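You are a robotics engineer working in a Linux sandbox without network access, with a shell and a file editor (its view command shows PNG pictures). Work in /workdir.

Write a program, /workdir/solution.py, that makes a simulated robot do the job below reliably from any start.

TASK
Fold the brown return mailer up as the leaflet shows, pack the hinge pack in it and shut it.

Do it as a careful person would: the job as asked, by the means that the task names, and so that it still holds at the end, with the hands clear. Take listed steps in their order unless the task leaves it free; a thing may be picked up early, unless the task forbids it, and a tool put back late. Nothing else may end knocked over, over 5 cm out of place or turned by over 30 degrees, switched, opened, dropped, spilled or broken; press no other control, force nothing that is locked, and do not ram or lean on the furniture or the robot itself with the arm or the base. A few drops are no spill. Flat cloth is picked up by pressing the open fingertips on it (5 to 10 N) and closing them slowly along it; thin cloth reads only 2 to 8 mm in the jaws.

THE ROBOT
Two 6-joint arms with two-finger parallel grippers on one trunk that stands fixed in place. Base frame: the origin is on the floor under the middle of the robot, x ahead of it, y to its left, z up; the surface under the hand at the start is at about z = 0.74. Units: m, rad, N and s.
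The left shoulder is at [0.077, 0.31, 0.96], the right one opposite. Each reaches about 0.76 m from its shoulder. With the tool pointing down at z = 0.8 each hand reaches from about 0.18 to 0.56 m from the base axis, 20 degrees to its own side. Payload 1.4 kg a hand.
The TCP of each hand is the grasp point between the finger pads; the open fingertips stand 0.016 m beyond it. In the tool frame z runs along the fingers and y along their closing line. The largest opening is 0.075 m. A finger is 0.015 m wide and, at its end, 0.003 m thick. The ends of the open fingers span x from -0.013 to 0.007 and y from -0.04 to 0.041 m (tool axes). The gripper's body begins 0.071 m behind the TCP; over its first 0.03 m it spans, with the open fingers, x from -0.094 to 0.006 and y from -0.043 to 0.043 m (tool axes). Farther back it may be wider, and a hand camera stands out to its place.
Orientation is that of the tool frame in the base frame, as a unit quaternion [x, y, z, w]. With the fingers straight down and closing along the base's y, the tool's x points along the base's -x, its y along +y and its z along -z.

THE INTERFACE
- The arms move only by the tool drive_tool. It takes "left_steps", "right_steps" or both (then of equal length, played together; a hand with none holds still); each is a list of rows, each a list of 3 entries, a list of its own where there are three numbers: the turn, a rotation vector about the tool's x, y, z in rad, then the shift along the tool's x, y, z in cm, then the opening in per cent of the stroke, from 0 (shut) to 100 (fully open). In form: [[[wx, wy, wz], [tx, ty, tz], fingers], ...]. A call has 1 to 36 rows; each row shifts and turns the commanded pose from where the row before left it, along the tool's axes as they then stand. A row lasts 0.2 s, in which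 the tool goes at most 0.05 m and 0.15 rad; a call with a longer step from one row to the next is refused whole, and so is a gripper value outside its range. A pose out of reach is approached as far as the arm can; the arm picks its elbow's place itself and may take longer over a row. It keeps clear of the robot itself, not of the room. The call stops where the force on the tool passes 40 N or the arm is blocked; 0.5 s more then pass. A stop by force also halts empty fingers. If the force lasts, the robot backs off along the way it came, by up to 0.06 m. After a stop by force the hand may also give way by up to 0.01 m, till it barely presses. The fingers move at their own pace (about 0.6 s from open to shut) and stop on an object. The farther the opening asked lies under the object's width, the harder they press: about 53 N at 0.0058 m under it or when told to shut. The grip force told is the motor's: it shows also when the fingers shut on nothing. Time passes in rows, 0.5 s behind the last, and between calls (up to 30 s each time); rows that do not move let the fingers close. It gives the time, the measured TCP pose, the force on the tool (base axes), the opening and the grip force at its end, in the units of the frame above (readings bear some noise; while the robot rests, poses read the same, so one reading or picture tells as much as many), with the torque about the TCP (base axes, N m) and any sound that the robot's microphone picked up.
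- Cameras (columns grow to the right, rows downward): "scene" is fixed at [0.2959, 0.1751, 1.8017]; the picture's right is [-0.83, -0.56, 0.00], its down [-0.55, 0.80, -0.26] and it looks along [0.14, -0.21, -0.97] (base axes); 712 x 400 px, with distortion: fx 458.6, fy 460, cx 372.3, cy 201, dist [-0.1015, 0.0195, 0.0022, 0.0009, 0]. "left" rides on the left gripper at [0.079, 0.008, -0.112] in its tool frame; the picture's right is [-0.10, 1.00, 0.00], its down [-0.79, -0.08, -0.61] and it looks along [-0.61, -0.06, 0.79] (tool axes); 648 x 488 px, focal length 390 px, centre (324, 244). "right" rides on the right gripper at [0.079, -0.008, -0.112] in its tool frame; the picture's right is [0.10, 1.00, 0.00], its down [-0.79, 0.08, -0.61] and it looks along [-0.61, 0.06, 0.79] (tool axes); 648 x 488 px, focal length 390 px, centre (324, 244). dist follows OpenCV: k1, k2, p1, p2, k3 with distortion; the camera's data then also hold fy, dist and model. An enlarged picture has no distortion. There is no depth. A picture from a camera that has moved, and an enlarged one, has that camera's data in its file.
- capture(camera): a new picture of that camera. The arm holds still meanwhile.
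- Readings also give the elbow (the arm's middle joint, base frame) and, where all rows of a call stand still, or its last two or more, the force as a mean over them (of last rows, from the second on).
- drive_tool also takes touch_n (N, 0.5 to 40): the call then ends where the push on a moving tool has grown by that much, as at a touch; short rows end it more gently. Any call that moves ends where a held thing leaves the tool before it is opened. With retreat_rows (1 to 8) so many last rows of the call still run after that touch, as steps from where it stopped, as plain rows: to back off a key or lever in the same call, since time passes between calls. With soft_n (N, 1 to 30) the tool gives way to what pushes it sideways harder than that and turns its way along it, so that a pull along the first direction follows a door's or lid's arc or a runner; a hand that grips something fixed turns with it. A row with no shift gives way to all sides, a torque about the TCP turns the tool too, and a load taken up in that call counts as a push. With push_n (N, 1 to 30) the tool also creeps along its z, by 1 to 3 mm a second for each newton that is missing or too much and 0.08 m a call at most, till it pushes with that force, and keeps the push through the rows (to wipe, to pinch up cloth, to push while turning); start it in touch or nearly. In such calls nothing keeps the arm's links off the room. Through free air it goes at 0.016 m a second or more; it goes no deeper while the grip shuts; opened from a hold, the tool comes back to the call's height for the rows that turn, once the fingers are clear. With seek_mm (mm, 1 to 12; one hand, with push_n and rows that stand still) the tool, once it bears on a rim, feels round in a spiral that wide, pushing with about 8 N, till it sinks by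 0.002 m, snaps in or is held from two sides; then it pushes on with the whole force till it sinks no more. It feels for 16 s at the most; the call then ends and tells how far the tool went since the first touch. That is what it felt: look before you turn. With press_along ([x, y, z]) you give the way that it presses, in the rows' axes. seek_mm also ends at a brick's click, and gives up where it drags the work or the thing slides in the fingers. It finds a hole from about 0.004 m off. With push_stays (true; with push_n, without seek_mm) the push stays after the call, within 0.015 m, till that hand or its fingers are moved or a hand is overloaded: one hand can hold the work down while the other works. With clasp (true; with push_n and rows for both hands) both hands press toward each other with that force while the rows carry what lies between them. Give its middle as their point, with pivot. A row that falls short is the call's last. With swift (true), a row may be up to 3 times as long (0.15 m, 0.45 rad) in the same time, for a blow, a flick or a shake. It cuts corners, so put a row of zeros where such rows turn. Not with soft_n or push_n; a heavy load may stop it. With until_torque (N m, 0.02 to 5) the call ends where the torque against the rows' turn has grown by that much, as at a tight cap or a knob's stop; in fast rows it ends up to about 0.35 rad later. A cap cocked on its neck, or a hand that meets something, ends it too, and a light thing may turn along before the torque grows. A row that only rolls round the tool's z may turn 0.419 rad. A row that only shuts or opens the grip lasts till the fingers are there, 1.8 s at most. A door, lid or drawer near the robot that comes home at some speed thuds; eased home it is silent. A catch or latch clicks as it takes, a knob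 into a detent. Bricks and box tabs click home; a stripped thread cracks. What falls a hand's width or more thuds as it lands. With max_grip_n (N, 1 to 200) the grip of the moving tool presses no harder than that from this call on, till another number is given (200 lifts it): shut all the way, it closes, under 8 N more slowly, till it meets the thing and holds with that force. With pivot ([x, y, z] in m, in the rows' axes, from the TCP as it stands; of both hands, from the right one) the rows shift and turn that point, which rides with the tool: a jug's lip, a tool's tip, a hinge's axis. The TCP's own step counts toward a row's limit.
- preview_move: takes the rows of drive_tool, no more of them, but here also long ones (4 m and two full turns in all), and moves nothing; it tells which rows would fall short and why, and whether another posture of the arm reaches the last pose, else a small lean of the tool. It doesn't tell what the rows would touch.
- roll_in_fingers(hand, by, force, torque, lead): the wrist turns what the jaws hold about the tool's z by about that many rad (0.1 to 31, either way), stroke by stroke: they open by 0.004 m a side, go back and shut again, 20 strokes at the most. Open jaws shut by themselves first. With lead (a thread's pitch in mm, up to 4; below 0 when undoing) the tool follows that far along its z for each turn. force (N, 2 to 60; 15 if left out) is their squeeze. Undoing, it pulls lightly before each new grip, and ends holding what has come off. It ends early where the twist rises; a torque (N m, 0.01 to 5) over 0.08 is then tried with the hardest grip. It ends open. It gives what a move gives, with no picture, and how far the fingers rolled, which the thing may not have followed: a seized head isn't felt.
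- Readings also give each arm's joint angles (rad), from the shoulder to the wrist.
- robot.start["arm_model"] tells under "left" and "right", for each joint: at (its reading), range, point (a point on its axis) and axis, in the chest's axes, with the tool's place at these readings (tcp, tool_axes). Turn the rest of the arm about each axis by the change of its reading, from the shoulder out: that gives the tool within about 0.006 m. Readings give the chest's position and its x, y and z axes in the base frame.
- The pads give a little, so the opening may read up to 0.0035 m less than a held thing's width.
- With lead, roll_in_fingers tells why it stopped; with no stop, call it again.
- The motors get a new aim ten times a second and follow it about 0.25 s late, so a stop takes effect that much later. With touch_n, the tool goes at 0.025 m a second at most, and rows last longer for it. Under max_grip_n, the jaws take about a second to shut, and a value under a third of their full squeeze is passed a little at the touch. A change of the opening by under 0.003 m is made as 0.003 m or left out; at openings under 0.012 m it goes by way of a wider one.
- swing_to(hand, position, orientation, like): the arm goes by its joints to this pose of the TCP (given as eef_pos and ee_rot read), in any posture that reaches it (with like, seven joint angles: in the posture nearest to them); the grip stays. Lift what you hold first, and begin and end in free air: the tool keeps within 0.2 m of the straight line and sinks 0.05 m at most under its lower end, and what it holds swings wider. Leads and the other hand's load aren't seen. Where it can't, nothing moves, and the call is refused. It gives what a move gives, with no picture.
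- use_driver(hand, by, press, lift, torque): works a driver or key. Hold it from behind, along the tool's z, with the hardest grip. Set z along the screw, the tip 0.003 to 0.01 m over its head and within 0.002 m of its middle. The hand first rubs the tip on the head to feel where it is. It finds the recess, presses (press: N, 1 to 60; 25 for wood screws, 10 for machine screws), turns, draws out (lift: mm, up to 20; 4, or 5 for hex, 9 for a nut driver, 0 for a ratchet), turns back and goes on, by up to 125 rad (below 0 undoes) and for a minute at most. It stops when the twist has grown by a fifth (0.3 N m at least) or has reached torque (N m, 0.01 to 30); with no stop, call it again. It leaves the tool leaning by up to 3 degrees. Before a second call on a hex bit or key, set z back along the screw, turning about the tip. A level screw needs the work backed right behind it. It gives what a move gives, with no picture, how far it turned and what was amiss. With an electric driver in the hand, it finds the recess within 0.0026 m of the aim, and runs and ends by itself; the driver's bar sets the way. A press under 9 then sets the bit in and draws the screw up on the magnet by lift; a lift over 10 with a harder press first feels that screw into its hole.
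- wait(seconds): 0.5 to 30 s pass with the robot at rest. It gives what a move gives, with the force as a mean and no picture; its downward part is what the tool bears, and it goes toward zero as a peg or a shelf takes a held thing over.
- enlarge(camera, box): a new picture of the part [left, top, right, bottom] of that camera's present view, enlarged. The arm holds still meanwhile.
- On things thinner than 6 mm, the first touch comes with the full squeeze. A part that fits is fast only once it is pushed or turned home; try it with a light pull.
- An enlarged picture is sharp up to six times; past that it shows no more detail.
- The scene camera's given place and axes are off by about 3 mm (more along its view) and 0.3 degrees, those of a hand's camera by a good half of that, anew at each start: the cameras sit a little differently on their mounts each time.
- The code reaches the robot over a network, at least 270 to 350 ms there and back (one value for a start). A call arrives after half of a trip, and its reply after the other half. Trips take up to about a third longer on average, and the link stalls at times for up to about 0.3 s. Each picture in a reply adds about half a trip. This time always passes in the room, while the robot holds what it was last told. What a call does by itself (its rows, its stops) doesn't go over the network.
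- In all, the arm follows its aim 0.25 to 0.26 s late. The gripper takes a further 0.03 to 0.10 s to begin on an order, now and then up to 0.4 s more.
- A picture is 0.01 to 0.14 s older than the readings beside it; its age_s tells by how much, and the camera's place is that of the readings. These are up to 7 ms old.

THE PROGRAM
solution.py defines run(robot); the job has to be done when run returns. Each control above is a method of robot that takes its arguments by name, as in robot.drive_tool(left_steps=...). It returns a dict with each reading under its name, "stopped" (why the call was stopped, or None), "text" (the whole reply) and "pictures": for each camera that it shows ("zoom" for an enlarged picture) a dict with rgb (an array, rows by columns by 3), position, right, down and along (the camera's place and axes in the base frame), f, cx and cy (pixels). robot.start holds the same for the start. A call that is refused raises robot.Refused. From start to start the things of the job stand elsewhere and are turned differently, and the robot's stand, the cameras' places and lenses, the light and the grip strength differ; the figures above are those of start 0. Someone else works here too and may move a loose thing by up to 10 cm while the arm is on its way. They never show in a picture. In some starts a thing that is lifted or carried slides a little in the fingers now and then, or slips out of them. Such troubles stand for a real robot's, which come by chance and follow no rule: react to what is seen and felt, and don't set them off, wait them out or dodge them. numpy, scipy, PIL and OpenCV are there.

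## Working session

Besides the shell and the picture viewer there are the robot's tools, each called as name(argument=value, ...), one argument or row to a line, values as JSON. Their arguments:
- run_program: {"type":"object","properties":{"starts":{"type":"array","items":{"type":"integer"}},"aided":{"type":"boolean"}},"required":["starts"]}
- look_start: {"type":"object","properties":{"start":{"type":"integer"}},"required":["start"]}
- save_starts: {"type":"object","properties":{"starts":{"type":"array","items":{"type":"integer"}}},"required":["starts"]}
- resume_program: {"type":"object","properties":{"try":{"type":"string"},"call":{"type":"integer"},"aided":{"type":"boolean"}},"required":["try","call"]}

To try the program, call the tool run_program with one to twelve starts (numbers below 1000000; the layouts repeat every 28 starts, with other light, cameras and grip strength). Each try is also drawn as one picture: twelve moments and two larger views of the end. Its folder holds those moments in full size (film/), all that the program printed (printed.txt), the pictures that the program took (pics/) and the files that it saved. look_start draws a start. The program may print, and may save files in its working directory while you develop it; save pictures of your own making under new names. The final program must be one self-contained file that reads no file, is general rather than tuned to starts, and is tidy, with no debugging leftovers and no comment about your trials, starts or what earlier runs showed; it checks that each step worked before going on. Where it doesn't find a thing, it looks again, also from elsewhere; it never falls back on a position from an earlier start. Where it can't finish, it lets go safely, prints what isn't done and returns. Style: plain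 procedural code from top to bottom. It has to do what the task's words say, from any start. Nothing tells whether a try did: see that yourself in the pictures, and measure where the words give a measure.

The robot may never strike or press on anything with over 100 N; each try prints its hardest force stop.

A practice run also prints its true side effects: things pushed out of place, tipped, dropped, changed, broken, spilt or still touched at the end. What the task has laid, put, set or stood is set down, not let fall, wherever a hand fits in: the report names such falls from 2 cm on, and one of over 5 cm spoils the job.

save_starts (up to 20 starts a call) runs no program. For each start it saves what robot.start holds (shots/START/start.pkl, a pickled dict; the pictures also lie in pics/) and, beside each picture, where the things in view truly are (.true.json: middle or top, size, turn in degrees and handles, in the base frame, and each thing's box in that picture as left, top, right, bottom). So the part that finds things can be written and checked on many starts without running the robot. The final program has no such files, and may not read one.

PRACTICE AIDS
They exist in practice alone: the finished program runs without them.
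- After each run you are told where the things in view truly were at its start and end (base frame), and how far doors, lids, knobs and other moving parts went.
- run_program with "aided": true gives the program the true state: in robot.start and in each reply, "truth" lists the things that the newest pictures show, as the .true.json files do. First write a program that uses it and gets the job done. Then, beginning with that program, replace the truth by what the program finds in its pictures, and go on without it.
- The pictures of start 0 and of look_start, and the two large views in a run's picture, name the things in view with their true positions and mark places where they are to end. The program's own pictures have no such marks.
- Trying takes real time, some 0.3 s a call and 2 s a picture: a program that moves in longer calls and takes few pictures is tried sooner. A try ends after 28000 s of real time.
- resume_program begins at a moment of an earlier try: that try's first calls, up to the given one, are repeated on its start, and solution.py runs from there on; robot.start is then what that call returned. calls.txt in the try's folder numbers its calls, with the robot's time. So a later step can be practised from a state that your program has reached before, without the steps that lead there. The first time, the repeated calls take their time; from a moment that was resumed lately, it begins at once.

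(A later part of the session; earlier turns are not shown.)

View /workdir/w/m.jpg

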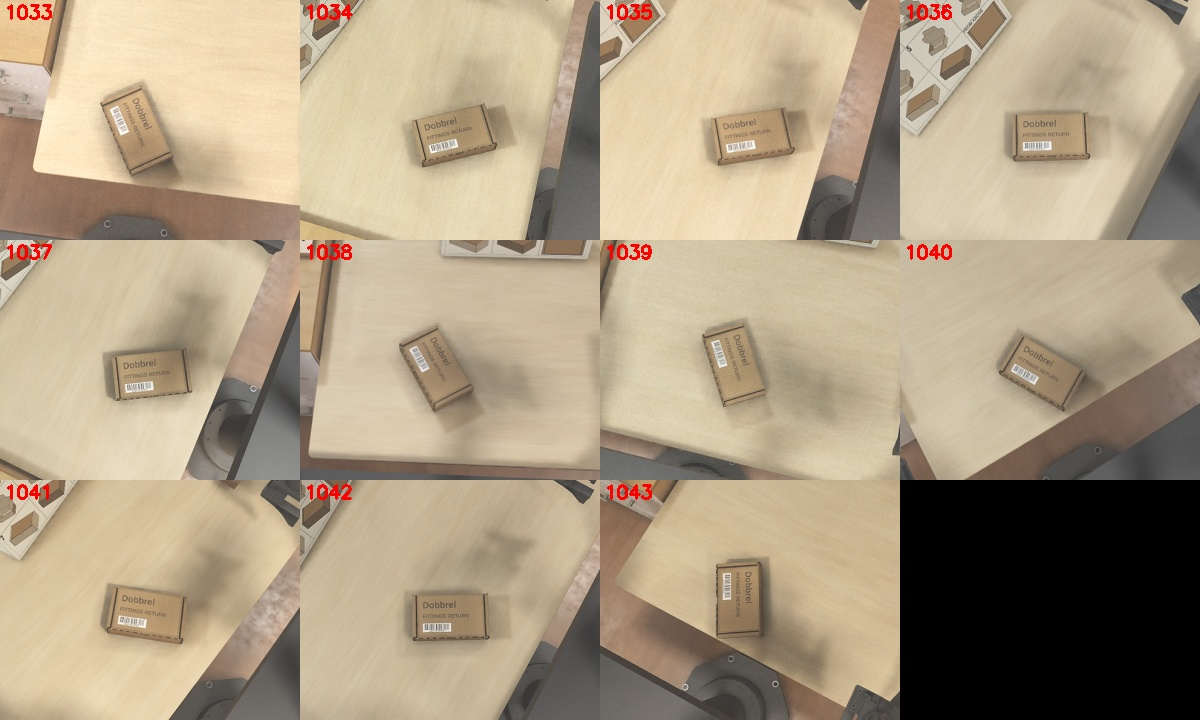

